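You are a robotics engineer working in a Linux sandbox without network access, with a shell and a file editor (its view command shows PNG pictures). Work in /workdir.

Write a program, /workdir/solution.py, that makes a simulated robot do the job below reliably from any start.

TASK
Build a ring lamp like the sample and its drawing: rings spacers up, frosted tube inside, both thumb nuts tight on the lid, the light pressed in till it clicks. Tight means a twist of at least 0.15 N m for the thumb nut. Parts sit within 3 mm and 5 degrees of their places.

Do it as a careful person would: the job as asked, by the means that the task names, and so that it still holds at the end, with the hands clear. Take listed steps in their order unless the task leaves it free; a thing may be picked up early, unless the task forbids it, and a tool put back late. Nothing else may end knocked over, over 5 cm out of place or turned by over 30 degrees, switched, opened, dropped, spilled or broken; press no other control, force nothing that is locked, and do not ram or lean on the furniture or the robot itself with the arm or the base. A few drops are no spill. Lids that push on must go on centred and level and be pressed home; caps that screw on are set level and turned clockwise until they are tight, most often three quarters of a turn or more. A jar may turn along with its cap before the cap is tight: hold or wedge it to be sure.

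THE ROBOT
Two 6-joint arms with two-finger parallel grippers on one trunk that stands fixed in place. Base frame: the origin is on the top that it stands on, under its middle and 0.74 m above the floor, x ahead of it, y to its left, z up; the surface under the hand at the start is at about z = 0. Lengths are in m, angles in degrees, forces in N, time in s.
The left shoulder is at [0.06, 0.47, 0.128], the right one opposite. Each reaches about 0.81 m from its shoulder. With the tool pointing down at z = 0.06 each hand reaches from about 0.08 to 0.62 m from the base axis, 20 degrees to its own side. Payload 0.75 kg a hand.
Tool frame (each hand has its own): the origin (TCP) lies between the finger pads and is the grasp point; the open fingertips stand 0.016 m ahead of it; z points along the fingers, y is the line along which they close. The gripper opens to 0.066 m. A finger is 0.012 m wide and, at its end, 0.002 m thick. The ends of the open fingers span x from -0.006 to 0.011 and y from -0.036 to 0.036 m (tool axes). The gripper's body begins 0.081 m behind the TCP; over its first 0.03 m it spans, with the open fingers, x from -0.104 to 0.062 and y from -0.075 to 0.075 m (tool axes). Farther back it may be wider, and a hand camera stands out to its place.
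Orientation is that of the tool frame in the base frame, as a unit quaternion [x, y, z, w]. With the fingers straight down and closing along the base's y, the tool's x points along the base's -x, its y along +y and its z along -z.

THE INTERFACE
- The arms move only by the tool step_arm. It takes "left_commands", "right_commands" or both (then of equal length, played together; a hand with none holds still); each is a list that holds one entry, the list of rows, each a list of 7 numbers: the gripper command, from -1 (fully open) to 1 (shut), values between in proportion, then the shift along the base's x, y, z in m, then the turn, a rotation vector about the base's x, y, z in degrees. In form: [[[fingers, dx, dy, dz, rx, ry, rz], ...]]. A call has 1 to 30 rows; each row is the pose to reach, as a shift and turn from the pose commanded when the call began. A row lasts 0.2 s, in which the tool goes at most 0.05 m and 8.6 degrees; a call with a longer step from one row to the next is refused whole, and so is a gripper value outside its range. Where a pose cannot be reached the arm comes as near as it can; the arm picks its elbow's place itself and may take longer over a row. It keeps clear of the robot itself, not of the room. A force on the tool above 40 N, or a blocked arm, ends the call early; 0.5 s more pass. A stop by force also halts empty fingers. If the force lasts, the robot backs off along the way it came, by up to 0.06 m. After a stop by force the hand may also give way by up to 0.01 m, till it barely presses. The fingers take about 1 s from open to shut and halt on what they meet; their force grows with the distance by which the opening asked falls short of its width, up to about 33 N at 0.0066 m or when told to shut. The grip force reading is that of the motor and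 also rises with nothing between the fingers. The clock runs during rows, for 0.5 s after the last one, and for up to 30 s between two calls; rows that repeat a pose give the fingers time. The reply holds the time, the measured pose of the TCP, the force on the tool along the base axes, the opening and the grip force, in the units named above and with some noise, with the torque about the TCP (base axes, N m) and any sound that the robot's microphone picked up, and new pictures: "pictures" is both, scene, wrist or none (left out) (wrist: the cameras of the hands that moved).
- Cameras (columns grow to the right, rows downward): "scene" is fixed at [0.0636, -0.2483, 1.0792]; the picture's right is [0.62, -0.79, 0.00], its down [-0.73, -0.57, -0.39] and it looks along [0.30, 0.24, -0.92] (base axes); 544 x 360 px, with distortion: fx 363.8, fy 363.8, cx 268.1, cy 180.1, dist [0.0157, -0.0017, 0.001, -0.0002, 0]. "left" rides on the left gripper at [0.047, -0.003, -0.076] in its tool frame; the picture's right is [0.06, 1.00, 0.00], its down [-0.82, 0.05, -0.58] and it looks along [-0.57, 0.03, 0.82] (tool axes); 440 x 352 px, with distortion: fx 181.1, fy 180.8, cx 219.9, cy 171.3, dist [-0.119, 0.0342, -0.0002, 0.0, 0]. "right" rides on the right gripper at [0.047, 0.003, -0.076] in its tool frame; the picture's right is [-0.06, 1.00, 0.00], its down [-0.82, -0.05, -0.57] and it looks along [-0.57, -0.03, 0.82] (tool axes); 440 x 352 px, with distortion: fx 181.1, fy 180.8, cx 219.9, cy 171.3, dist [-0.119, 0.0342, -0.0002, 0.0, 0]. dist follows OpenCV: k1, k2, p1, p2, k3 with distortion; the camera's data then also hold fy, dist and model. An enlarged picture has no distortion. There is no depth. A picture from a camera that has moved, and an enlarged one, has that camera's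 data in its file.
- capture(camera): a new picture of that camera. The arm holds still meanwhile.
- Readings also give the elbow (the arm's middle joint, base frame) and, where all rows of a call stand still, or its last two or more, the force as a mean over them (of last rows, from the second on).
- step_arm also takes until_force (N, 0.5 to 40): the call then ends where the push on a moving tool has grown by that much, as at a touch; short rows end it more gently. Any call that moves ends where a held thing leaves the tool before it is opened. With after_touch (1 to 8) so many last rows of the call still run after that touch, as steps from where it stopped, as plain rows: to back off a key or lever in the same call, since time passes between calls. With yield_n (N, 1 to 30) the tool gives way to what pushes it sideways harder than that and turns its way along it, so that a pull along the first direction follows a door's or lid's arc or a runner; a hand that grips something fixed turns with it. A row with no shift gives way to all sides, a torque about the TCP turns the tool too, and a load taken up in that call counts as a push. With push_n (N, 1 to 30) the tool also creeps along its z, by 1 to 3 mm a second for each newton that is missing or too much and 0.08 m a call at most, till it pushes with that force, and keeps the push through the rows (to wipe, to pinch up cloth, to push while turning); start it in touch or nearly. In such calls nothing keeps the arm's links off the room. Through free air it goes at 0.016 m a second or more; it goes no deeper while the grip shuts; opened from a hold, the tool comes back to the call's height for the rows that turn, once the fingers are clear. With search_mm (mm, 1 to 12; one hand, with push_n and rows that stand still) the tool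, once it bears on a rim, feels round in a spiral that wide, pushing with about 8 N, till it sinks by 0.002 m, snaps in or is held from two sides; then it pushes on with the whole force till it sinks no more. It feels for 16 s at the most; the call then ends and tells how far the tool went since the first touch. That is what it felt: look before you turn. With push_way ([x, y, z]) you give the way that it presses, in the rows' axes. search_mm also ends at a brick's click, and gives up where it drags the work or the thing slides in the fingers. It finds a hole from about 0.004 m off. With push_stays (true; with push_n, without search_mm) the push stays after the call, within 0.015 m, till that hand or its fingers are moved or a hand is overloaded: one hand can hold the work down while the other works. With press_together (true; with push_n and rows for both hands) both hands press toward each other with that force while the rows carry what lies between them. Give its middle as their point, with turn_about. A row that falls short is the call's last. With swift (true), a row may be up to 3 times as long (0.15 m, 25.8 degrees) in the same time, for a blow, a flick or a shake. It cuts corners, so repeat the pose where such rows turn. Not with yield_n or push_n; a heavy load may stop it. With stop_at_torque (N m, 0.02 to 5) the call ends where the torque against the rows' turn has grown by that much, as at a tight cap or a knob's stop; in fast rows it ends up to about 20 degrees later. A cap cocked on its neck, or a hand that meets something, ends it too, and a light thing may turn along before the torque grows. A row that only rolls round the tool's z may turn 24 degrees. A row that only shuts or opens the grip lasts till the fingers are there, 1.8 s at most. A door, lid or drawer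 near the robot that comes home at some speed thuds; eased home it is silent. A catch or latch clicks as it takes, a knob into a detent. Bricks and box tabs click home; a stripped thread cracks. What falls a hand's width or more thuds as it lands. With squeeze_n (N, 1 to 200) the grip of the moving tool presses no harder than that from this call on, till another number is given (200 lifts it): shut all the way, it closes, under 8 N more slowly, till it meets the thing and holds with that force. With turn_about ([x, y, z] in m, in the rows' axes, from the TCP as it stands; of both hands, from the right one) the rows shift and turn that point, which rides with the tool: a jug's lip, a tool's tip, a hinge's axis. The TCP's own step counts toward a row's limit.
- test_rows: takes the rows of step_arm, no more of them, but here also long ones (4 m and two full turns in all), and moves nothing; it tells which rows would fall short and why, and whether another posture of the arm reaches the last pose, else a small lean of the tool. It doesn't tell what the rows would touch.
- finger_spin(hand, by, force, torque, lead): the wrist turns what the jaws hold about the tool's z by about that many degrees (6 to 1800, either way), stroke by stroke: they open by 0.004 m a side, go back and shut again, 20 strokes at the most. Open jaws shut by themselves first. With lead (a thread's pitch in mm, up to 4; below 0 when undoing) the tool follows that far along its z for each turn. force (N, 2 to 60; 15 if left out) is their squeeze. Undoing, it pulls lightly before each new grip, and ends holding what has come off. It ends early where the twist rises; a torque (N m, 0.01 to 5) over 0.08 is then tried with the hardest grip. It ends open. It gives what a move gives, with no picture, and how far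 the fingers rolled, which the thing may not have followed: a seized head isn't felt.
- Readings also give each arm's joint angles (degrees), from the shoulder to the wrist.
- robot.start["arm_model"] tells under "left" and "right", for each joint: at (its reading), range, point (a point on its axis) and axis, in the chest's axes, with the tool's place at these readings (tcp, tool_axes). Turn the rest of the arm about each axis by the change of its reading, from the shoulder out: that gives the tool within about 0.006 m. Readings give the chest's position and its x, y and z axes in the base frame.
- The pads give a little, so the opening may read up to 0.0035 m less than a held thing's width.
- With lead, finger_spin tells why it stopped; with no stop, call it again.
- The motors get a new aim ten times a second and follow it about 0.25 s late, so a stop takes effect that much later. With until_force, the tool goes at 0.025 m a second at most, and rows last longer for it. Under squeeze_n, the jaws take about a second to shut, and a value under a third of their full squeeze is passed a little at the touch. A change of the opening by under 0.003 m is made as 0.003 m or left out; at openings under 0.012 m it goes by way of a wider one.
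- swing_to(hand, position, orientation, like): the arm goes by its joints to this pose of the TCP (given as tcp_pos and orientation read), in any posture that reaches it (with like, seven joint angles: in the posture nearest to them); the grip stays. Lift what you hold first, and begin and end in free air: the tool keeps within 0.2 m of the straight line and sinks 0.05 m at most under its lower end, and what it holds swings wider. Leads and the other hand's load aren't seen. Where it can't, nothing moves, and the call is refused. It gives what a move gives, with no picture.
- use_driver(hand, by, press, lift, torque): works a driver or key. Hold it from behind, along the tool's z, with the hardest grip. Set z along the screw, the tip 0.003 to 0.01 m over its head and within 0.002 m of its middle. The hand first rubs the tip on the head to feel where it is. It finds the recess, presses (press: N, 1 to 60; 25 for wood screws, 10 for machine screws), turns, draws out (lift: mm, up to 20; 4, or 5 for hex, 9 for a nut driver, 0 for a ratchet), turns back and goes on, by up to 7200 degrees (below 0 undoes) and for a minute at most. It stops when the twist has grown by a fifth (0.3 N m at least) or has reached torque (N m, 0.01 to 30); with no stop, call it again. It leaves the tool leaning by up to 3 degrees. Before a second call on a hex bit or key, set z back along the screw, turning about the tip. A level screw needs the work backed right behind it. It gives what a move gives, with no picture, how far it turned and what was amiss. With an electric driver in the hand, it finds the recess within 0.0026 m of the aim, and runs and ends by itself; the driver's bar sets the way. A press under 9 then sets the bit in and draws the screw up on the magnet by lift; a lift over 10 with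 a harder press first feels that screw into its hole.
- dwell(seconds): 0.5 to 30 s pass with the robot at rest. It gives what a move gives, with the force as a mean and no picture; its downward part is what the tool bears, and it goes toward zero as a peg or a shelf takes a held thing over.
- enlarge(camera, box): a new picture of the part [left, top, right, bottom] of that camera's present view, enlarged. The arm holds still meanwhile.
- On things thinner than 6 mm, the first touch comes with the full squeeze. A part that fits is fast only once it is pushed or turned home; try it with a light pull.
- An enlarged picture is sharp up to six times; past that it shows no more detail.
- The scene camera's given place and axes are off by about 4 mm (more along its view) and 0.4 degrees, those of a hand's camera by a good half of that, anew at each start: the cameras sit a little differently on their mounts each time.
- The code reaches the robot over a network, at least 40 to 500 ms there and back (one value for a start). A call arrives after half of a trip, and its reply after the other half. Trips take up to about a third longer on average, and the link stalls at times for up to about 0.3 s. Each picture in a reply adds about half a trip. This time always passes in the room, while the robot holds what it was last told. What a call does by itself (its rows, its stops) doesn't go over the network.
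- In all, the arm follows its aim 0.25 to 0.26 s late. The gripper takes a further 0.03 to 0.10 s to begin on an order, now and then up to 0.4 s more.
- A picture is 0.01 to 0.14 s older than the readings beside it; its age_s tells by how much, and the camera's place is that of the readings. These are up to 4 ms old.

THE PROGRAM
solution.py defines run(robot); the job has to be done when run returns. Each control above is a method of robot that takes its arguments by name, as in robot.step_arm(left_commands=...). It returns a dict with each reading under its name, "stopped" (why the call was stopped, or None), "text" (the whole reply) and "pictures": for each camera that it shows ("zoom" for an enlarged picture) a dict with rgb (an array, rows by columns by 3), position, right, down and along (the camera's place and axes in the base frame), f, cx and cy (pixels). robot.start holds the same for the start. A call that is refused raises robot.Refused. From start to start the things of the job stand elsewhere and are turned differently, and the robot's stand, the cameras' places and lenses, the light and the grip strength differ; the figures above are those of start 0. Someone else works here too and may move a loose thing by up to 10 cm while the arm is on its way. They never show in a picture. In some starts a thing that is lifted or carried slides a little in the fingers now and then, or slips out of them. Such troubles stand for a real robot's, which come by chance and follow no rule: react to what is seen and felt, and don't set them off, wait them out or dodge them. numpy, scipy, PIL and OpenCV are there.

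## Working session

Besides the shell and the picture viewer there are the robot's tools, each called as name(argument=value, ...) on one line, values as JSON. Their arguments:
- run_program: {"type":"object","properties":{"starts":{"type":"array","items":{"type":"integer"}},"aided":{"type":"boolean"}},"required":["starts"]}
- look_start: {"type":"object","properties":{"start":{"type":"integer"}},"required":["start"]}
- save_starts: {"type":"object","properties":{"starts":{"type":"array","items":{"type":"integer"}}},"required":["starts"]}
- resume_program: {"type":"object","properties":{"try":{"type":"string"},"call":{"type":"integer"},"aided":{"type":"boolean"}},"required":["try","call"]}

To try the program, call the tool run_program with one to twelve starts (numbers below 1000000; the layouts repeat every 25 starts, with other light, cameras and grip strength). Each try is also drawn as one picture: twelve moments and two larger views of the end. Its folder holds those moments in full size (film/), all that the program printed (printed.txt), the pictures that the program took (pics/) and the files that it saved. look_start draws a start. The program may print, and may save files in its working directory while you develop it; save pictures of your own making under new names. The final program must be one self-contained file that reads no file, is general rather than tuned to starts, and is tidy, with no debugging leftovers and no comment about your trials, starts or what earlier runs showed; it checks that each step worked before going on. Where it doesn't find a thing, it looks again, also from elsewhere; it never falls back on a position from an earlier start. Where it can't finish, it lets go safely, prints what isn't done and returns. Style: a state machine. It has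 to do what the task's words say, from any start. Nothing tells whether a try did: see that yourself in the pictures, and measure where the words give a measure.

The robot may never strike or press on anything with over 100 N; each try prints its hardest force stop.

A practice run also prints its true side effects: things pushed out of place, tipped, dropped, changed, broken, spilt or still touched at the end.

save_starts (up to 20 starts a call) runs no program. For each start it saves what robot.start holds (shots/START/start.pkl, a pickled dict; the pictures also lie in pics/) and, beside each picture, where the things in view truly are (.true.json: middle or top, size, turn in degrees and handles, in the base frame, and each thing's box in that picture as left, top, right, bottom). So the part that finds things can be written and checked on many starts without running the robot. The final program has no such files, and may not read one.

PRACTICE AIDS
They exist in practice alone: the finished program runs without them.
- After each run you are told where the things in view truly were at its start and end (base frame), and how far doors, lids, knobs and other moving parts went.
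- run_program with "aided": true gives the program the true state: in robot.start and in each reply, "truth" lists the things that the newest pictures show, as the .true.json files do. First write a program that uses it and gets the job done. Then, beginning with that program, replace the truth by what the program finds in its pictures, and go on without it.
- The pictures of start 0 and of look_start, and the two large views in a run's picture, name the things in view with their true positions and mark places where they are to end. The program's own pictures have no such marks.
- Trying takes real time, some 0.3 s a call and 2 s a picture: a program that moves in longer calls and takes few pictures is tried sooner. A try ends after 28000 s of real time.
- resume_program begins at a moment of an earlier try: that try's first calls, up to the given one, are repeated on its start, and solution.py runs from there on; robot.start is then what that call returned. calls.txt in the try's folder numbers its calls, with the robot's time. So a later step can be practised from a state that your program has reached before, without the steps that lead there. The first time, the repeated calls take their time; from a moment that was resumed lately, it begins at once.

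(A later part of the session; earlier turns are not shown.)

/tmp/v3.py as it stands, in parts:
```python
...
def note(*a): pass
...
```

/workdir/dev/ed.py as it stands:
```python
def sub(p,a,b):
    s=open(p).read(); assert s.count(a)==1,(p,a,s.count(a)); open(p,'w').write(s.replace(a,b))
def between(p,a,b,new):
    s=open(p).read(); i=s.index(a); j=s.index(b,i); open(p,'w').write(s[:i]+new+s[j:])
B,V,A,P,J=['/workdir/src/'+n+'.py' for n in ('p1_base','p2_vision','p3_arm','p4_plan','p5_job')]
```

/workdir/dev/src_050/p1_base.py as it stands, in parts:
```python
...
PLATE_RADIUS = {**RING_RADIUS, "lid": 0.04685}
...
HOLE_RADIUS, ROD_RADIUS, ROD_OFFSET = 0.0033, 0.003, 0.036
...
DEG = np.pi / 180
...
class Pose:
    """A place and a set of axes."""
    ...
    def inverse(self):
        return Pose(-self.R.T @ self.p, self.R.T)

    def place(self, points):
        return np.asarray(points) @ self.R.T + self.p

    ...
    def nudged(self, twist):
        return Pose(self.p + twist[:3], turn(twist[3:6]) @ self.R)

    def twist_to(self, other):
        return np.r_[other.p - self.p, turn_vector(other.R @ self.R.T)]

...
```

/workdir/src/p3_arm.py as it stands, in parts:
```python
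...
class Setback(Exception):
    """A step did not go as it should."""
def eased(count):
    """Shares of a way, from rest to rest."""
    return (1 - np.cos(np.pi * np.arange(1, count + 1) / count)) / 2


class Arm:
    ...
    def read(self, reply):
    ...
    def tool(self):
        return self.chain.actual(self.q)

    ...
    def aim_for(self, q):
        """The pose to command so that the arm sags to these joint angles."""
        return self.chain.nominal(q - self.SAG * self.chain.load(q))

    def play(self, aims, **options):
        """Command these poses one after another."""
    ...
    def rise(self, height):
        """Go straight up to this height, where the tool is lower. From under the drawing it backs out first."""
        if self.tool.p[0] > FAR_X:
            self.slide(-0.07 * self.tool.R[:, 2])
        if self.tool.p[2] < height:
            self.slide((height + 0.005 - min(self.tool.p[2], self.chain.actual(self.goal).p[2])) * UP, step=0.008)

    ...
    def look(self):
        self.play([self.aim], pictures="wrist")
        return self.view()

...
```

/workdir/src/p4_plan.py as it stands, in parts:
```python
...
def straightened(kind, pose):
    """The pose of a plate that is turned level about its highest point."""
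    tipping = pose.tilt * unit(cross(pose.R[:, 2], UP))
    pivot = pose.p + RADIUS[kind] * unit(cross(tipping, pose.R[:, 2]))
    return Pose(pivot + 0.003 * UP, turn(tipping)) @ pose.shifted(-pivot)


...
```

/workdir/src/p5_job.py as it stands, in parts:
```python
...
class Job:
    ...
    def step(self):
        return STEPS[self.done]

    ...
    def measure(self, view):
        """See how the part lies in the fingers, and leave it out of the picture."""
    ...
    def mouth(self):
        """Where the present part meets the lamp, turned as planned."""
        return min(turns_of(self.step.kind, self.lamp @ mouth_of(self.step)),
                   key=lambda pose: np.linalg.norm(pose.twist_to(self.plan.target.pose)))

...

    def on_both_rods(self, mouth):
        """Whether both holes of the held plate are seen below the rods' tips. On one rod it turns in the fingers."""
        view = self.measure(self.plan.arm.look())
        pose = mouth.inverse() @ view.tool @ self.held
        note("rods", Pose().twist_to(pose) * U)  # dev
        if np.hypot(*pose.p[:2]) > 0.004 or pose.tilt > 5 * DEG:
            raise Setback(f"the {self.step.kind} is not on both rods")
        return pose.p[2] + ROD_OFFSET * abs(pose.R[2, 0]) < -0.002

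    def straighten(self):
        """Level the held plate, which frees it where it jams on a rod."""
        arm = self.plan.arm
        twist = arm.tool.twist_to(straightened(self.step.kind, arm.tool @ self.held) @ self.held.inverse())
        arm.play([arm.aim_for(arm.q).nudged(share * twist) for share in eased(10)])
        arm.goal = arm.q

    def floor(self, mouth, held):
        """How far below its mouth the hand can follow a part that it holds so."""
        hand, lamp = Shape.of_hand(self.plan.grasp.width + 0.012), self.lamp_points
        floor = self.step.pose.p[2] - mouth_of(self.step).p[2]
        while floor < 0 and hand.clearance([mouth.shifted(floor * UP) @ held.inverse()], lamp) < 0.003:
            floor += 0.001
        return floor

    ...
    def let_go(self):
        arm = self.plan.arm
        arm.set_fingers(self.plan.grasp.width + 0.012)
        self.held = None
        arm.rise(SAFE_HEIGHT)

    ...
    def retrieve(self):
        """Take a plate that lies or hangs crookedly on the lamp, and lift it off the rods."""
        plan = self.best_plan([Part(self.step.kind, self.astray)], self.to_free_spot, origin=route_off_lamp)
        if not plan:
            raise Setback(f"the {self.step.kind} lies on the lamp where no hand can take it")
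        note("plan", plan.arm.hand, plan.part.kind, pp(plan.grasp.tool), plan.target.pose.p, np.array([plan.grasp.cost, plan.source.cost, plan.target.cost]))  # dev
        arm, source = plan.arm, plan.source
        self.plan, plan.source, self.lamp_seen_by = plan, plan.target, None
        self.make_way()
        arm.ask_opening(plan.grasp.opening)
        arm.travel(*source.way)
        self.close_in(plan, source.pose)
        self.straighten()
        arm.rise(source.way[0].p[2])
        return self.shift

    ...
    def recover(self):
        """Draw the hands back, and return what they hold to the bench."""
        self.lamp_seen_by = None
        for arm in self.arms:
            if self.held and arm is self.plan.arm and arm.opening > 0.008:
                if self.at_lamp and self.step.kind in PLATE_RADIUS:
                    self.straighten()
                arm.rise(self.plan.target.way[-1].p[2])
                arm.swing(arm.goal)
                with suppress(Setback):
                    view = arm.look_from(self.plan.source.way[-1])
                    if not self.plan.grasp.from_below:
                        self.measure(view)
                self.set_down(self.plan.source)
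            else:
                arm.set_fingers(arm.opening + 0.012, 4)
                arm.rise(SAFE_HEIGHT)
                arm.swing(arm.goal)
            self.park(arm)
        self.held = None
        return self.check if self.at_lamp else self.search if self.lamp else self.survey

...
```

resume_program(try="050_start47", call=164, aided=true)

```text
start 47: the program ran to its end; ended at 740 s after 41 calls; force stops 0; side effects: none; picture: runs/051_start47/film.png
truly, at the start (base frame, m): lamp base middle [0.325, 0.002, 0.078], turned -80.0 degrees; frosted tube middle [0.435, -0.455, 0.055], turned -68.0 degrees; lamp lid middle [0.324, 0.491, 0.005], turned -24.0 degrees; small lamp ring middle [0.295, -0.152, 0.007], turned -54.0 degrees; medium lamp ring middle [0.204, 0.337, 0.007], turned -108.0 degrees; large lamp ring middle [0.456, -0.173, 0.007], turned -78.0 degrees; widest lamp ring middle [0.487, 0.18, 0.007], turned 4.0 degrees; widest lamp ring middle [0.28, -0.315, 0.007], turned -90.0 degrees; large lamp ring middle [0.476, 0.359, 0.007], turned -36.0 degrees; medium lamp ring middle [0.455, -0.326, 0.007], turned -103.0 degrees; small lamp ring middle [0.182, 0.158, 0.007], turned -177.0 degrees; thumb nut middle [0.189, 0.04, 0.008], turned -95.0 degrees; thumb nut middle [0.201, -0.033, 0.008], turned -75.0 degrees; lamp light middle [0.442, 0.053, 0.018], turned -57.0 degrees
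truly, at the end (base frame, m): lamp base middle [0.326, 0.001, 0.078], turned -82.0 degrees; frosted tube middle [0.435, -0.455, 0.055], turned -68.0 degrees; lamp lid middle [0.324, 0.491, 0.005], turned -24.0 degrees; small lamp ring middle [0.295, -0.152, 0.007], turned -54.0 degrees; medium lamp ring middle [0.325, 0.001, 0.047], turned -81.0 degrees; large lamp ring middle [0.456, -0.173, 0.007], turned -78.0 degrees; widest lamp ring middle [0.325, 0.0, 0.089], turned -82.0 degrees; widest lamp ring middle [0.325, 0.001, 0.075], turned -82.0 degrees; large lamp ring middle [0.326, 0.0, 0.061], turned -81.0 degrees; medium lamp ring middle [0.455, -0.326, 0.007], turned -103.0 degrees; small lamp ring middle [0.326, 0.0, 0.033], turned -82.0 degrees; thumb nut middle [0.189, 0.04, 0.008], turned -95.0 degrees; thumb nut middle [0.201, -0.033, 0.008], turned -75.0 degrees; lamp light middle [0.339, 0.335, 0.018], turned 3.0 degrees
('050_start47', 164)
Not done: these parts are not in place: large, medium, small, tube, lid, nut, nut, light
cpu 31
```

resume_program(try="050_start41", call=224, aided=true)

```text
start 41: the program ran to its end; ended at 1087 s after 45 calls; force stops 0; side effects: none; picture: runs/052_start41/film.png
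truly, at the start (base frame, m): lamp base middle [0.326, 0.019, 0.078], turned -94.0 degrees; frosted tube middle [0.508, -0.357, 0.055], turned -81.0 degrees; lamp lid middle [0.268, 0.507, 0.005], turned 12.0 degrees; small lamp ring middle [0.229, -0.126, 0.007], turned -55.0 degrees; medium lamp ring middle [0.266, 0.33, 0.007], turned -128.0 degrees; large lamp ring middle [0.493, -0.132, 0.007], turned -81.0 degrees; widest lamp ring middle [0.538, 0.169, 0.007], turned 19.0 degrees; widest lamp ring middle [0.201, -0.321, 0.007], turned -131.0 degrees; large lamp ring middle [0.478, 0.356, 0.007], turned -59.0 degrees; medium lamp ring middle [0.395, -0.304, 0.007], turned -77.0 degrees; small lamp ring middle [0.209, 0.154, 0.007], turned -173.0 degrees; thumb nut middle [0.211, 0.055, 0.008], turned -105.0 degrees; thumb nut middle [0.197, -0.024, 0.008], turned -111.0 degrees; lamp light middle [0.426, 0.043, 0.018], turned -103.0 degrees
truly, at the end (base frame, m): lamp base middle [0.324, 0.024, 0.078], turned -87.0 degrees; frosted tube middle [0.508, -0.357, 0.055], turned -81.0 degrees; lamp lid middle [0.268, 0.507, 0.005], turned 12.0 degrees; small lamp ring middle [0.324, 0.023, 0.033], turned -86.0 degrees; medium lamp ring middle [0.324, 0.023, 0.047], turned -86.0 degrees; large lamp ring middle [0.493, -0.132, 0.007], turned -81.0 degrees; widest lamp ring middle [0.323, 0.023, 0.089], turned -86.0 degrees; widest lamp ring middle [0.324, 0.023, 0.075], turned 93.0 degrees; large lamp ring middle [0.324, 0.023, 0.061], turned -87.0 degrees; medium lamp ring middle [0.395, -0.304, 0.007], turned -77.0 degrees; small lamp ring middle [0.127, 0.188, 0.007], turned -173.0 degrees; thumb nut middle [0.211, 0.055, 0.008], turned -105.0 degrees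; thumb nut middle [0.197, -0.024, 0.008], turned -111.0 degrees; lamp light middle [0.337, 0.24, 0.018], turned -118.0 degrees
('050_start41', 224)
Not done: these parts are not in place: large, medium, small, tube, lid, nut, nut, light
cpu 67
```

resume_program(try="050_start42", call=95, aided=true)

```text
start 42: the program ran to its end; ended at 517 s after 48 calls; force stops 0; side effects: none; picture: runs/053_start42/film.png
truly, at the start (base frame, m): lamp base middle [0.329, 0.021, 0.078], turned -93.0 degrees; frosted tube middle [0.445, -0.438, 0.055], turned -117.0 degrees; lamp lid middle [0.364, 0.469, 0.005], turned 6.0 degrees; small lamp ring middle [0.263, -0.135, 0.007], turned -91.0 degrees; medium lamp ring middle [0.199, 0.337, 0.007], turned -110.0 degrees; large lamp ring middle [0.47, -0.139, 0.007], turned -68.0 degrees; widest lamp ring middle [0.45, 0.21, 0.007], turned -2.0 degrees; widest lamp ring middle [0.242, -0.312, 0.007], turned -113.0 degrees; large lamp ring middle [0.445, 0.392, 0.007], turned -37.0 degrees; medium lamp ring middle [0.494, -0.308, 0.007], turned -54.0 degrees; small lamp ring middle [0.299, 0.167, 0.007], turned -167.0 degrees; thumb nut middle [0.229, 0.03, 0.008], turned -87.0 degrees; thumb nut middle [0.192, -0.026, 0.008], turned -76.0 degrees; lamp light middle [0.352, -0.078, 0.018], turned -61.0 degrees
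truly, at the end (base frame, m): lamp base middle [0.329, 0.021, 0.078], turned -93.0 degrees; frosted tube middle [0.445, -0.438, 0.055], turned -117.0 degrees; lamp lid middle [0.364, 0.469, 0.005], turned 6.0 degrees; small lamp ring middle [0.263, -0.135, 0.007], turned -91.0 degrees; medium lamp ring middle [0.188, 0.219, 0.007], turned 29.0 degrees; large lamp ring middle [0.47, -0.139, 0.007], turned -68.0 degrees; widest lamp ring middle [0.45, 0.21, 0.007], turned -2.0 degrees; widest lamp ring middle [0.242, -0.312, 0.007], turned -113.0 degrees; large lamp ring middle [0.445, 0.392, 0.007], turned -37.0 degrees; medium lamp ring middle [0.329, 0.021, 0.047], turned -93.0 degrees; small lamp ring middle [0.329, 0.021, 0.033], turned 87.0 degrees; thumb nut middle [0.229, 0.03, 0.008], turned -87.0 degrees; thumb nut middle [0.192, -0.026, 0.008], turned -76.0 degrees; lamp light middle [0.322, -0.463, 0.018], turned -31.0 degrees
('050_start42', 95)
Not done: these parts are not in place: large, widest, widest, large, medium, small, tube, lid, nut, nut, light
cpu 57
```

resume_program(try="050_start41", call=209, aided=true)

```text
start 41: the program ran to its end; ended at 1081 s after 60 calls; force stops 0; side effects: none; picture: runs/054_start41/film.png
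truly, at the start (base frame, m): lamp base middle [0.326, 0.019, 0.078], turned -94.0 degrees; frosted tube middle [0.508, -0.357, 0.055], turned -81.0 degrees; lamp lid middle [0.268, 0.507, 0.005], turned 12.0 degrees; small lamp ring middle [0.229, -0.126, 0.007], turned -55.0 degrees; medium lamp ring middle [0.266, 0.33, 0.007], turned -128.0 degrees; large lamp ring middle [0.493, -0.132, 0.007], turned -81.0 degrees; widest lamp ring middle [0.538, 0.169, 0.007], turned 19.0 degrees; widest lamp ring middle [0.201, -0.321, 0.007], turned -131.0 degrees; large lamp ring middle [0.478, 0.356, 0.007], turned -59.0 degrees; medium lamp ring middle [0.395, -0.304, 0.007], turned -77.0 degrees; small lamp ring middle [0.209, 0.154, 0.007], turned -173.0 degrees; thumb nut middle [0.211, 0.055, 0.008], turned -105.0 degrees; thumb nut middle [0.197, -0.024, 0.008], turned -111.0 degrees; lamp light middle [0.426, 0.043, 0.018], turned -103.0 degrees
truly, at the end (base frame, m): lamp base middle [0.324, 0.021, 0.078], turned -91.0 degrees; frosted tube middle [0.508, -0.357, 0.055], turned -81.0 degrees; lamp lid middle [0.268, 0.507, 0.005], turned 12.0 degrees; small lamp ring middle [0.324, 0.021, 0.033], turned -91.0 degrees; medium lamp ring middle [0.325, 0.021, 0.047], turned -91.0 degrees; large lamp ring middle [0.493, -0.132, 0.007], turned -81.0 degrees; widest lamp ring middle [0.324, 0.02, 0.089], turned -91.0 degrees; widest lamp ring middle [0.324, 0.02, 0.075], turned 88.0 degrees; large lamp ring middle [0.325, 0.021, 0.061], turned -92.0 degrees; medium lamp ring middle [0.395, -0.304, 0.007], turned -77.0 degrees; small lamp ring middle [0.127, 0.188, 0.007], turned -173.0 degrees; thumb nut middle [0.211, 0.055, 0.008], turned -105.0 degrees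; thumb nut middle [0.197, -0.024, 0.008], turned -111.0 degrees; lamp light middle [0.337, 0.24, 0.018], turned -118.0 degrees
('050_start41', 209)
Setback: the widest is not on both rods
Setback: the left arm stopped: stopped in row 6 (left hand): the held thing left the tool; the commanded pose is now the measured one
Not done: these parts are not in place: large, medium, small, tube, lid, nut, nut, light
cpu 63
```

resume_program(try="050_start48", call=276, aided=true)

```text
start 48: the program ran to its end; ended at 1065 s after 26 calls; force stops 0; side effects: none; picture: runs/055_start48/film.png
truly, at the start (base frame, m): lamp base middle [0.32, 0.011, 0.078], turned -84.0 degrees; frosted tube middle [0.362, -0.396, 0.055], turned -78.0 degrees; lamp lid middle [0.277, 0.495, 0.005], turned -8.0 degrees; small lamp ring middle [0.271, -0.127, 0.007], turned -73.0 degrees; medium lamp ring middle [0.192, 0.348, 0.007], turned -152.0 degrees; large lamp ring middle [0.428, -0.138, 0.007], turned -103.0 degrees; widest lamp ring middle [0.484, 0.188, 0.007], turned 0.0 degrees; widest lamp ring middle [0.222, -0.289, 0.007], turned -94.0 degrees; large lamp ring middle [0.461, 0.384, 0.007], turned -18.0 degrees; medium lamp ring middle [0.417, -0.291, 0.007], turned -93.0 degrees; small lamp ring middle [0.171, 0.159, 0.007], turned -142.0 degrees; thumb nut middle [0.178, 0.009, 0.008], turned -85.0 degrees; thumb nut middle [0.206, 0.054, 0.008], turned -86.0 degrees; lamp light middle [0.429, -0.012, 0.018], turned -77.0 degrees
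truly, at the end (base frame, m): lamp base middle [0.32, 0.011, 0.078], turned -85.0 degrees; frosted tube middle [0.321, 0.011, 0.081], turned -132.0 degrees; lamp lid middle [0.277, 0.495, 0.005], turned -8.0 degrees; small lamp ring middle [0.32, 0.012, 0.131], turned -85.0 degrees; medium lamp ring middle [0.32, 0.011, 0.047], turned -85.0 degrees; large lamp ring middle [0.319, 0.012, 0.061], turned -84.0 degrees; widest lamp ring middle [0.32, 0.011, 0.089], turned -85.0 degrees; widest lamp ring middle [0.32, 0.011, 0.075], turned -84.0 degrees; large lamp ring middle [0.32, 0.011, 0.103], turned -85.0 degrees; medium lamp ring middle [0.32, 0.012, 0.117], turned -84.0 degrees; small lamp ring middle [0.32, 0.011, 0.033], turned -85.0 degrees; thumb nut middle [0.178, 0.009, 0.008], turned -85.0 degrees; thumb nut middle [0.206, 0.054, 0.008], turned -86.0 degrees; lamp light middle [0.471, -0.457, 0.018], turned 164.0 degrees
('050_start48', 276)
Not done: these parts are not in place: lid, nut, nut, light
cpu 8
```

resume_program(try="050_start48", call=355, aided=true)

```text
start 48: the program ran to its end; ended at 1236 s after 24 calls; force stops 0; side effects: none; picture: runs/056_start48/film.png
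truly, at the start (base frame, m): lamp base middle [0.32, 0.011, 0.078], turned -84.0 degrees; frosted tube middle [0.362, -0.396, 0.055], turned -78.0 degrees; lamp lid middle [0.277, 0.495, 0.005], turned -8.0 degrees; small lamp ring middle [0.271, -0.127, 0.007], turned -73.0 degrees; medium lamp ring middle [0.192, 0.348, 0.007], turned -152.0 degrees; large lamp ring middle [0.428, -0.138, 0.007], turned -103.0 degrees; widest lamp ring middle [0.484, 0.188, 0.007], turned 0.0 degrees; widest lamp ring middle [0.222, -0.289, 0.007], turned -94.0 degrees; large lamp ring middle [0.461, 0.384, 0.007], turned -18.0 degrees; medium lamp ring middle [0.417, -0.291, 0.007], turned -93.0 degrees; small lamp ring middle [0.171, 0.159, 0.007], turned -142.0 degrees; thumb nut middle [0.178, 0.009, 0.008], turned -85.0 degrees; thumb nut middle [0.206, 0.054, 0.008], turned -86.0 degrees; lamp light middle [0.429, -0.012, 0.018], turned -77.0 degrees
truly, at the end (base frame, m): lamp base middle [0.32, 0.011, 0.078], turned -84.0 degrees; frosted tube middle [0.32, 0.01, 0.081], turned -127.0 degrees; lamp lid middle [0.277, 0.495, 0.005], turned -8.0 degrees; small lamp ring middle [0.32, 0.01, 0.131], turned -85.0 degrees; medium lamp ring middle [0.321, 0.012, 0.047], turned -84.0 degrees; large lamp ring middle [0.32, 0.011, 0.061], turned -84.0 degrees; widest lamp ring middle [0.32, 0.01, 0.089], turned -84.0 degrees; widest lamp ring middle [0.321, 0.011, 0.075], turned -84.0 degrees; large lamp ring middle [0.32, 0.01, 0.103], turned -84.0 degrees; medium lamp ring middle [0.32, 0.011, 0.117], turned -84.0 degrees; small lamp ring middle [0.32, 0.011, 0.033], turned -85.0 degrees; thumb nut middle [0.178, 0.009, 0.008], turned -85.0 degrees; thumb nut middle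 [0.206, 0.054, 0.008], turned -86.0 degrees; lamp light middle [0.471, -0.457, 0.018], turned 164.0 degrees
('050_start48', 355)
Not done: these parts are not in place: lid, nut, nut, light
cpu 46
```

```bash
cd /workdir; for r in 051_start47 052_start41 053_start42; do echo == $r; grep -vE "stroke|lamp \[| seen " runs/$r/notes.txt | cut -c1-140 | head -12; done; for r in 054_start41; do echo == $r; grep -vE "lamp \[| seen " runs/$r/notes.txt | cut -c1-140 | head -50; done
```

```text
== 051_start47
[164] t=591 step 4 check
    placed [  0.2   -0.09 -13.15  -1.63  -0.08  -0.01] 0.5 118
    astray [-52.25  16.8   61.82] [  13.05   -7.72 -152.36] 0.69 149
[166] t=602 step 4 retrieve
    plan right widest [ 45.77 -10.11   8.8 ] [137.65 105.62 -12.04] [ 0.28 -0.34  0.01] [0.5  1.64 0.  ]
    close [ 0.09  0.08 -0.31 -0.04 -0.17 -0.58] 0.65 86 [4.7 8.9 1. ]
    close [-0.05 -0.04  0.44  0.04 -0.09  0.28] 0.66 83 [1.3 0.7 2.9]
    opening 0.0424 0.042 [ 1.78  1.11 -0.61  0.19 -0.44 -0.  ]
[177] t=654 step 4 shift
    in hand [-1.29 -1.62 -1.07 -2.98  3.43 -2.9 ] 0.74 68
[183] t=673 step 4 choose
    plan right widest [46.82  0.    8.  ] [ 127.28 -127.28   -0.  ] [0.33 0.01 0.17] [0.   0.01 0.05]
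== 052_start41
[224] t=922 step 4 check
    placed [ 1.61  3.58 68.93  8.69 -1.82  0.  ] 0.74 144
    astray [  3.73  -1.35 134.01] [-1.28 -8.85 -0.4 ] 0.76 149
[226] t=933 step 4 retrieve
    plan right widest [46.82  0.    8.  ] [ 127.28 -127.28   -0.  ] [ 0.18 -0.22  0.01] [0.  0.2 0. ]
    close [ 0.06 -0.31  0.39  0.28 -0.27 -0.07] 0.68 86 [ 6.3 10.1  3.2]
    close [ 0.03 -0.11 -0.14 -0.09  0.16  0.05] 0.63 74 [6.8 9.9 1.6]
    opening 0.0407 0.042 [-0.13  0.27 -2.65 -0.27  0.46 -0.1 ]
[241] t=993 step 4 shift
    in hand [-0.01 -0.26  0.17  0.57  0.04  0.98] 0.67 55
[248] t=1012 step 4 choose
    plan right widest [46.82  0.    8.  ] [ 127.28 -127.28   -0.  ] [0.33 0.02 0.17] [0.   0.   0.12]
== 053_start42
[95] t=360 step 1 check
    placed [  0.82   4.13 115.96   0.06   0.85  -0.  ] 0.77 176
    astray [  4.2   -0.6  139.02] [   0.06    1.32 -175.33] 0.84 194
[97] t=371 step 1 retrieve
    plan left medium [39.84  0.    8.  ] [127.28 127.28   0.  ] [0.18 0.22 0.01] [0.   0.06 0.  ]
    close [-0.   -0.11  0.04 -0.03 -0.12 -0.52] 0.76 95 [-6.4  8.3 -3.7]
    close [-0.04 -0.12  0.04  0.1   0.23  0.05] 0.78 94 [ 2.9 -5.6  2.6]
    opening 0.0264 0.028 [ 1.75  1.11 -3.99  0.48 -0.11  0.1 ]
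[110] t=420 step 1 shift
    in hand [ 0.29  0.02  0.18 -0.55 -0.01  0.06] 0.84 82
[117] t=438 step 1 choose
    plan right medium [39.84  0.    8.  ] [ 127.28 -127.28   -0.  ] [0.32 0.02 0.16] [0.   0.   0.25]
== 054_start41
[209] t=879 step 4 bring
    in hand [ 0.48  0.49 -0.56 -3.03  0.18 -0.68] 0.82 72
[211] t=892 step 4 thread
    stroke 9.0 0 [ 2.83  2.44 15.98 -0.25 -0.66  0.32] [0. 0. 0. 0. 0. 0.] [ 1.3 -0.3  0.9]
    stroke 9.0 14 [ 0.25 -0.03  9.96 -0.16 -0.07  0.36] [-2.55 -2.2  -6.28  0.22  0.59 -0.29] [-0.6  0.6  1.2]
    stroke -7.0 0 [ 0.71 -0.87 -1.56 -0.58 -0.11 -0.1 ] [-2.7  -2.18 -6.86  0.32  0.63 -0.51] [2.7 1.3 9.1]
    stroke -7.0 0 [ 0.74 -0.82 -2.21 -0.81 -0.18 -0.07] [-2.7  -2.18 -9.86  0.32  0.63 -0.51] [ 3.4 -0.7 11.4]
    in hand [ 0.11 -0.26  2.29  1.95  1.92  0.28] 0.84 74
    stroke -7.0 0 [ 0.07 -0.09 -7.94  0.26  0.41  0.16] [-3.15 -1.68 -9.86  0.81  0.74 -0.47] [ 5.1 -2.3  7.5]
    in hand [ 0.33 -0.35  2.64  8.35  1.94 -0.37] 0.93 82
    rods [ 0.44  0.44 -5.29 -2.89  8.29 -0.18]
    SETBACK the widest is not on both rods
[218] t=906 step 4 recover
    stop stopped in row 6 (left hand): the held thing left the tool; the commanded pose is now the measured one
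    SETBACK the left arm stopped: stopped in row 6 (left hand): the held thing left the tool; the commanded pose is now the measured one
[220] t=911 step 4 recover
[226] t=924 step 4 check
    placed [-4.44  0.01 68.65  8.72 -5.08 -0.02] 0.73 145
    astray [ -0.27   4.44 133.65] [  13.38   -7.61 -173.65] 0.8 157
[228] t=935 step 4 retrieve
    plan right widest [46.82  0.    8.  ] [ 127.28 -127.28   -0.  ] [ 0.18 -0.22  0.01] [0.   0.13 0.  ]
    close [-0.15 -0.67  0.05  0.12 -0.49  0.28] 0.65 79 [7.  9.1 3.2]
    close [-0.03  0.53  0.06 -0.03  0.15 -0.66] 0.61 70 [6.5 8.5 3. ]
    opening 0.0407 0.042 [-0.58  0.48 -2.45 -0.21  0.21  0.  ]
[241] t=992 step 4 shift
    in hand [-0.05 -0.34 -0.21  0.54 -0.03  1.13] 0.65 55
[248] t=1012 step 4 choose
    plan right widest [46.82  0.    8.  ] [ 127.28 -127.28   -0.  ] [0.33 0.02 0.17] [0.   0.   0.12]
[248] t=1012 step 4 inspect
[250] t=1023 step 4 pick
    before [ 2.08  0.65  0.44 -0.06  0.13 -0.21] 0.74 95
    before [-0.06 -0.07 -0.15 -0.   -0.11  0.31] 0.72 83
    opening 0.0407 0.042 [ 0.53 -0.43  0.04 -0.26  0.07  0.11]
[258] t=1043 step 4 bring
    in hand [-0.7  -0.05 -0.01  0.03 -0.34  0.17] 0.63 54
[259] t=1048 step 4 thread
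    stroke 9.0 0 [ 2.38 -0.06  9.47  0.24 -0.25 -0.53] [0. 0. 0. 0. 0. 0.] [6.2 8.8 2.3]
    stroke 9.0 14 [ 1.2  -0.84 12.63  0.02  0.   -0.02] [-2.14  0.05 -0.42 -0.22  0.23  0.48] [4.5 5.  3.2]
    stroke -7.0 0 [ -0.59   0.1  -12.96  -0.56   0.45   0.24] [-2.86  0.56 -2.6  -0.23  0.23  0.49] [ 7.  11.5  2.1]
    in hand [-0.06 -0.06  0.07  0.08 -0.28 -0.26] 0.6 51
    rods [ -0.02  -0.75 -12.88  -0.17  -0.48  -0.01]
    stroke -74.0 0 [ -0.92   0.54 -70.75   0.07  -0.19   0.32] [-2.86  0.56 -2.6  -0.23  0.23  0.49] [2.4 3.6 1.8]
    in hand [ 0.06 -0.03 -0.13  0.09  0.37 -0.  ] 0.6 52
    rods [ -0.39  -0.86 -71.08  -0.18   0.15   0.32]
[267] t=1069 step 4 check
    placed [-0.05  0.1   0.15 -0.03 -0.05  0.01] 0.82 187
[269] t=1081 step 5 choose
```

```bash
cd /workdir; for r in 055_start48 056_start48; do echo == $r; grep -vE "lamp \[| seen " runs/$r/notes.txt | cut -c1-130 | head -34; done
python - <<'E'
exec(open('/workdir/dev/ed.py').read())
between(J,'''    def on_both_rods(self, mouth):''','''    def floor(self, mouth, held):''','''    def on_both_rods(self, mouth):
        """Whether both holes of the held plate are seen below the rods' tips.

        On one rod it turns in the fingers and may jam. It is then left hanging, to be taken with a better grasp.
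        """
        view = self.measure(self.plan.arm.look())
        pose = mouth.inverse() @ view.tool @ self.held
        lower, upper = sorted(pose.place((side * ROD_OFFSET, 0, 0))[2] for side in (-1, 1))
        note("rods", Pose().twist_to(pose) * U)  # dev
        if lower < -0.006 and (pose.tilt > 5 * DEG or np.hypot(*pose.p[:2]) > 0.004):
            self.let_go()
            raise Setback(f"the {self.step.kind} is not on both rods")
        return upper < -0.002

''')
sub(J,'''                if self.at_lamp and self.step.kind in PLATE_RADIUS:
                    self.straighten()
''','')
sub(J,'''        self.straighten()
        arm.rise(source.way[0].p[2])
''','''        twist = arm.tool.twist_to(straightened(self.step.kind, arm.tool @ self.held) @ self.held.inverse())
        arm.play([arm.aim_for(arm.q).nudged(share * twist) for share in eased(10)])
        arm.goal = arm.q
        arm.rise(source.way[0].p[2])
''')
sub(J,'''"""Take a plate that lies or hangs crookedly on the lamp, and lift it off the rods."""
        plan =''','''"""Take a plate that lies or hangs crookedly on the lamp. Level it, which frees it, and lift it off the rods."""
        plan =''')
E
```

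```text
== 055_start48
[276] t=1008 step 8 bring
    foot 0.79
    in hand [-0.14 -0.21 -0.19 -0.05  0.17 -0.  ] 0.93 63
[278] t=1016 step 8 sink
    stroke 9.0 0 [ 3.19  0.7   3.27 -0.47  0.26 -0.33] [0. 0. 0. 0. 0. 0.] [ 6.3 10.   3. ]
    stroke 9.0 14 [ 0.86 -0.3   8.76 -0.19  0.1  -0.02] [-2.87 -0.63  5.15  0.43 -0.23  0.3 ] [7.  9.2 4.5]
    stroke -8.0 0 [ 0.64  0.51 -7.53  0.    0.15 -0.06] [-3.39 -0.46  5.3   0.54 -0.29  0.31] [7.1 9.5 3.1]
    stroke -14.0 0 [ -0.07  -0.25 -13.98   0.02   0.16  -0.07] [-3.77 -0.76  5.3   0.54 -0.38  0.35] [6.8 9.7 2.1]
    stroke -20.0 0 [  0.03  -0.23 -19.41  -0.11  -0.19  -0.02] [-3.73 -0.61  5.3   0.53 -0.48  0.39] [5.8 9.4 1.5]
    stroke -26.0 0 [  0.31  -0.29 -25.59  -0.08  -0.37   0.08] [-3.75 -0.47  5.3   0.6  -0.36  0.4 ] [6.4 8.7 1.8]
    stroke -32.0 0 [ -1.04   0.95 -29.89   0.36  -0.18   0.47] [-3.93 -0.3   5.3   0.65 -0.14  0.35] [4.9 8.  2.5]
    stroke -38.0 0 [ -0.9    0.09 -35.88   0.18  -0.08   0.06] [-3.31 -0.87  5.3   0.43 -0.03  0.06] [ 3.5  5.  -0.3]
    stroke -44.0 0 [ -0.88  -0.1  -39.38   0.09  -0.14  -0.06] [-2.77 -0.92  5.3   0.32  0.02  0.03] [4.1 5.3 1.6]
    stroke -50.0 0 [ -0.9    0.04 -43.84   0.29  -0.14   0.02] [-2.24 -0.86  5.3   0.27  0.1   0.06] [3.9 5.1 1.8]
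    stroke -56.0 0 [ -0.49  -0.54 -48.42   0.14  -0.1   -0.14] [-1.7  -0.88  5.3   0.09  0.18  0.05] [1.6 2.9 1.1]
    stroke -62.0 0 [ -0.27  -0.   -50.95   0.42  -0.49  -0.18] [-1.41 -0.56  5.3   0.01  0.24  0.13] [2.1 2.5 2.5]
    stroke -68.0 0 [ -1.48  -0.07 -53.71   0.58  -0.12   0.43] [-1.24 -0.56  5.3  -0.24  0.54  0.24] [-0.2  0.2  1.9]
    stroke -74.0 0 [ -0.32  -0.18 -60.04   0.06  -0.06   0.09] [-0.36 -0.52  5.3  -0.59  0.61 -0.02] [0.9 0.5 2.5]
    stroke -80.0 0 [  0.    -0.42 -66.21   0.18  -0.06  -0.17] [-0.16 -0.41  5.3  -0.63  0.65 -0.07] [1.3 2.1 2.6]
    stroke -86.0 0 [  0.62  -0.05 -71.38  -0.37   0.24  -0.19] [-0.17 -0.16  5.3  -0.74  0.69  0.03] [0.4 0.4 2.6]
    stroke -92.0 0 [  0.36   0.42 -79.13  -0.05  -0.08   0.22] [-0.54 -0.13  5.3  -0.52  0.54  0.14] [0.1 0.3 2.2]
    stroke -98.0 0 [  0.13   0.56 -83.48   0.13  -0.1    0.37] [-0.75 -0.38  5.3  -0.49  0.59  0.01] [0.2 0.3 2.4]
    stroke -104.0 0 [  0.51  -0.39 -90.2    0.07  -0.21  -0.18] [-0.83 -0.72  5.3  -0.57  0.65 -0.21] [1.5 1.1 1.8]
[299] t=1051 step 8 check
    placed [ 0.51 -0.79  0.75 -0.    0.    0.  ] 0.95 91
[302] t=1065 step 9 choose
== 056_start48
[355] t=1147 step 8 check
    placed [-4.62  0.52 36.18 -0.   -0.    0.  ] 0.66 63
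[358] t=1162 step 8 reseat
    opening 0.0461 0.0478 [ 0.91 -0.94  0.04 -0.3   0.06 -0.06]
[367] t=1207 step 8 sink
    stroke -67.8 12 [  0.61  -1.11 -50.82   0.27  -0.3   -0.06] [ 1.61 -2.14  5.75 -0.23  0.41 -0.03] [0.9 0.8 3.5]
    stroke -73.8 0 [  0.92  -0.67 -57.59   0.31  -0.27  -0.14] [ 1.24 -1.48  5.75 -0.4   0.59  0.  ] [0.1 1.1 2.4]
    stroke -79.8 0 [  1.13  -1.17 -62.97  -0.14  -0.01  -0.26] [ 0.69 -1.08  5.75 -0.58  0.75  0.09] [1.2 1.1 2.1]
    stroke -85.8 0 [ -0.36   0.28 -69.19   0.12   0.47   0.3 ] [ 0.01 -0.37  5.75 -0.5   0.76  0.24] [0.1 0.5 2.8]
    stroke -91.8 0 [  1.31  -0.2  -76.18  -0.08  -0.05  -0.03] [ 0.22 -0.54  5.75 -0.57  0.48  0.06] [0.1 0.9 2.6]
    stroke -97.8 0 [  1.62  -0.06 -82.25  -0.09  -0.02  -0.13] [-0.56 -0.42  5.75 -0.52  0.5   0.08] [1.5 1.1 3.2]
    stroke -103.8 0 [  1.02  -0.52 -87.32  -0.08  -0.01  -0.14] [-1.53 -0.38  5.75 -0.46  0.51  0.16] [0.6 0.  2.7]
[376] t=1222 step 8 check
    placed [-0.07 -0.89  0.85 -0.    0.    0.  ] 0.91 87
[379] t=1236 step 9 choose
```

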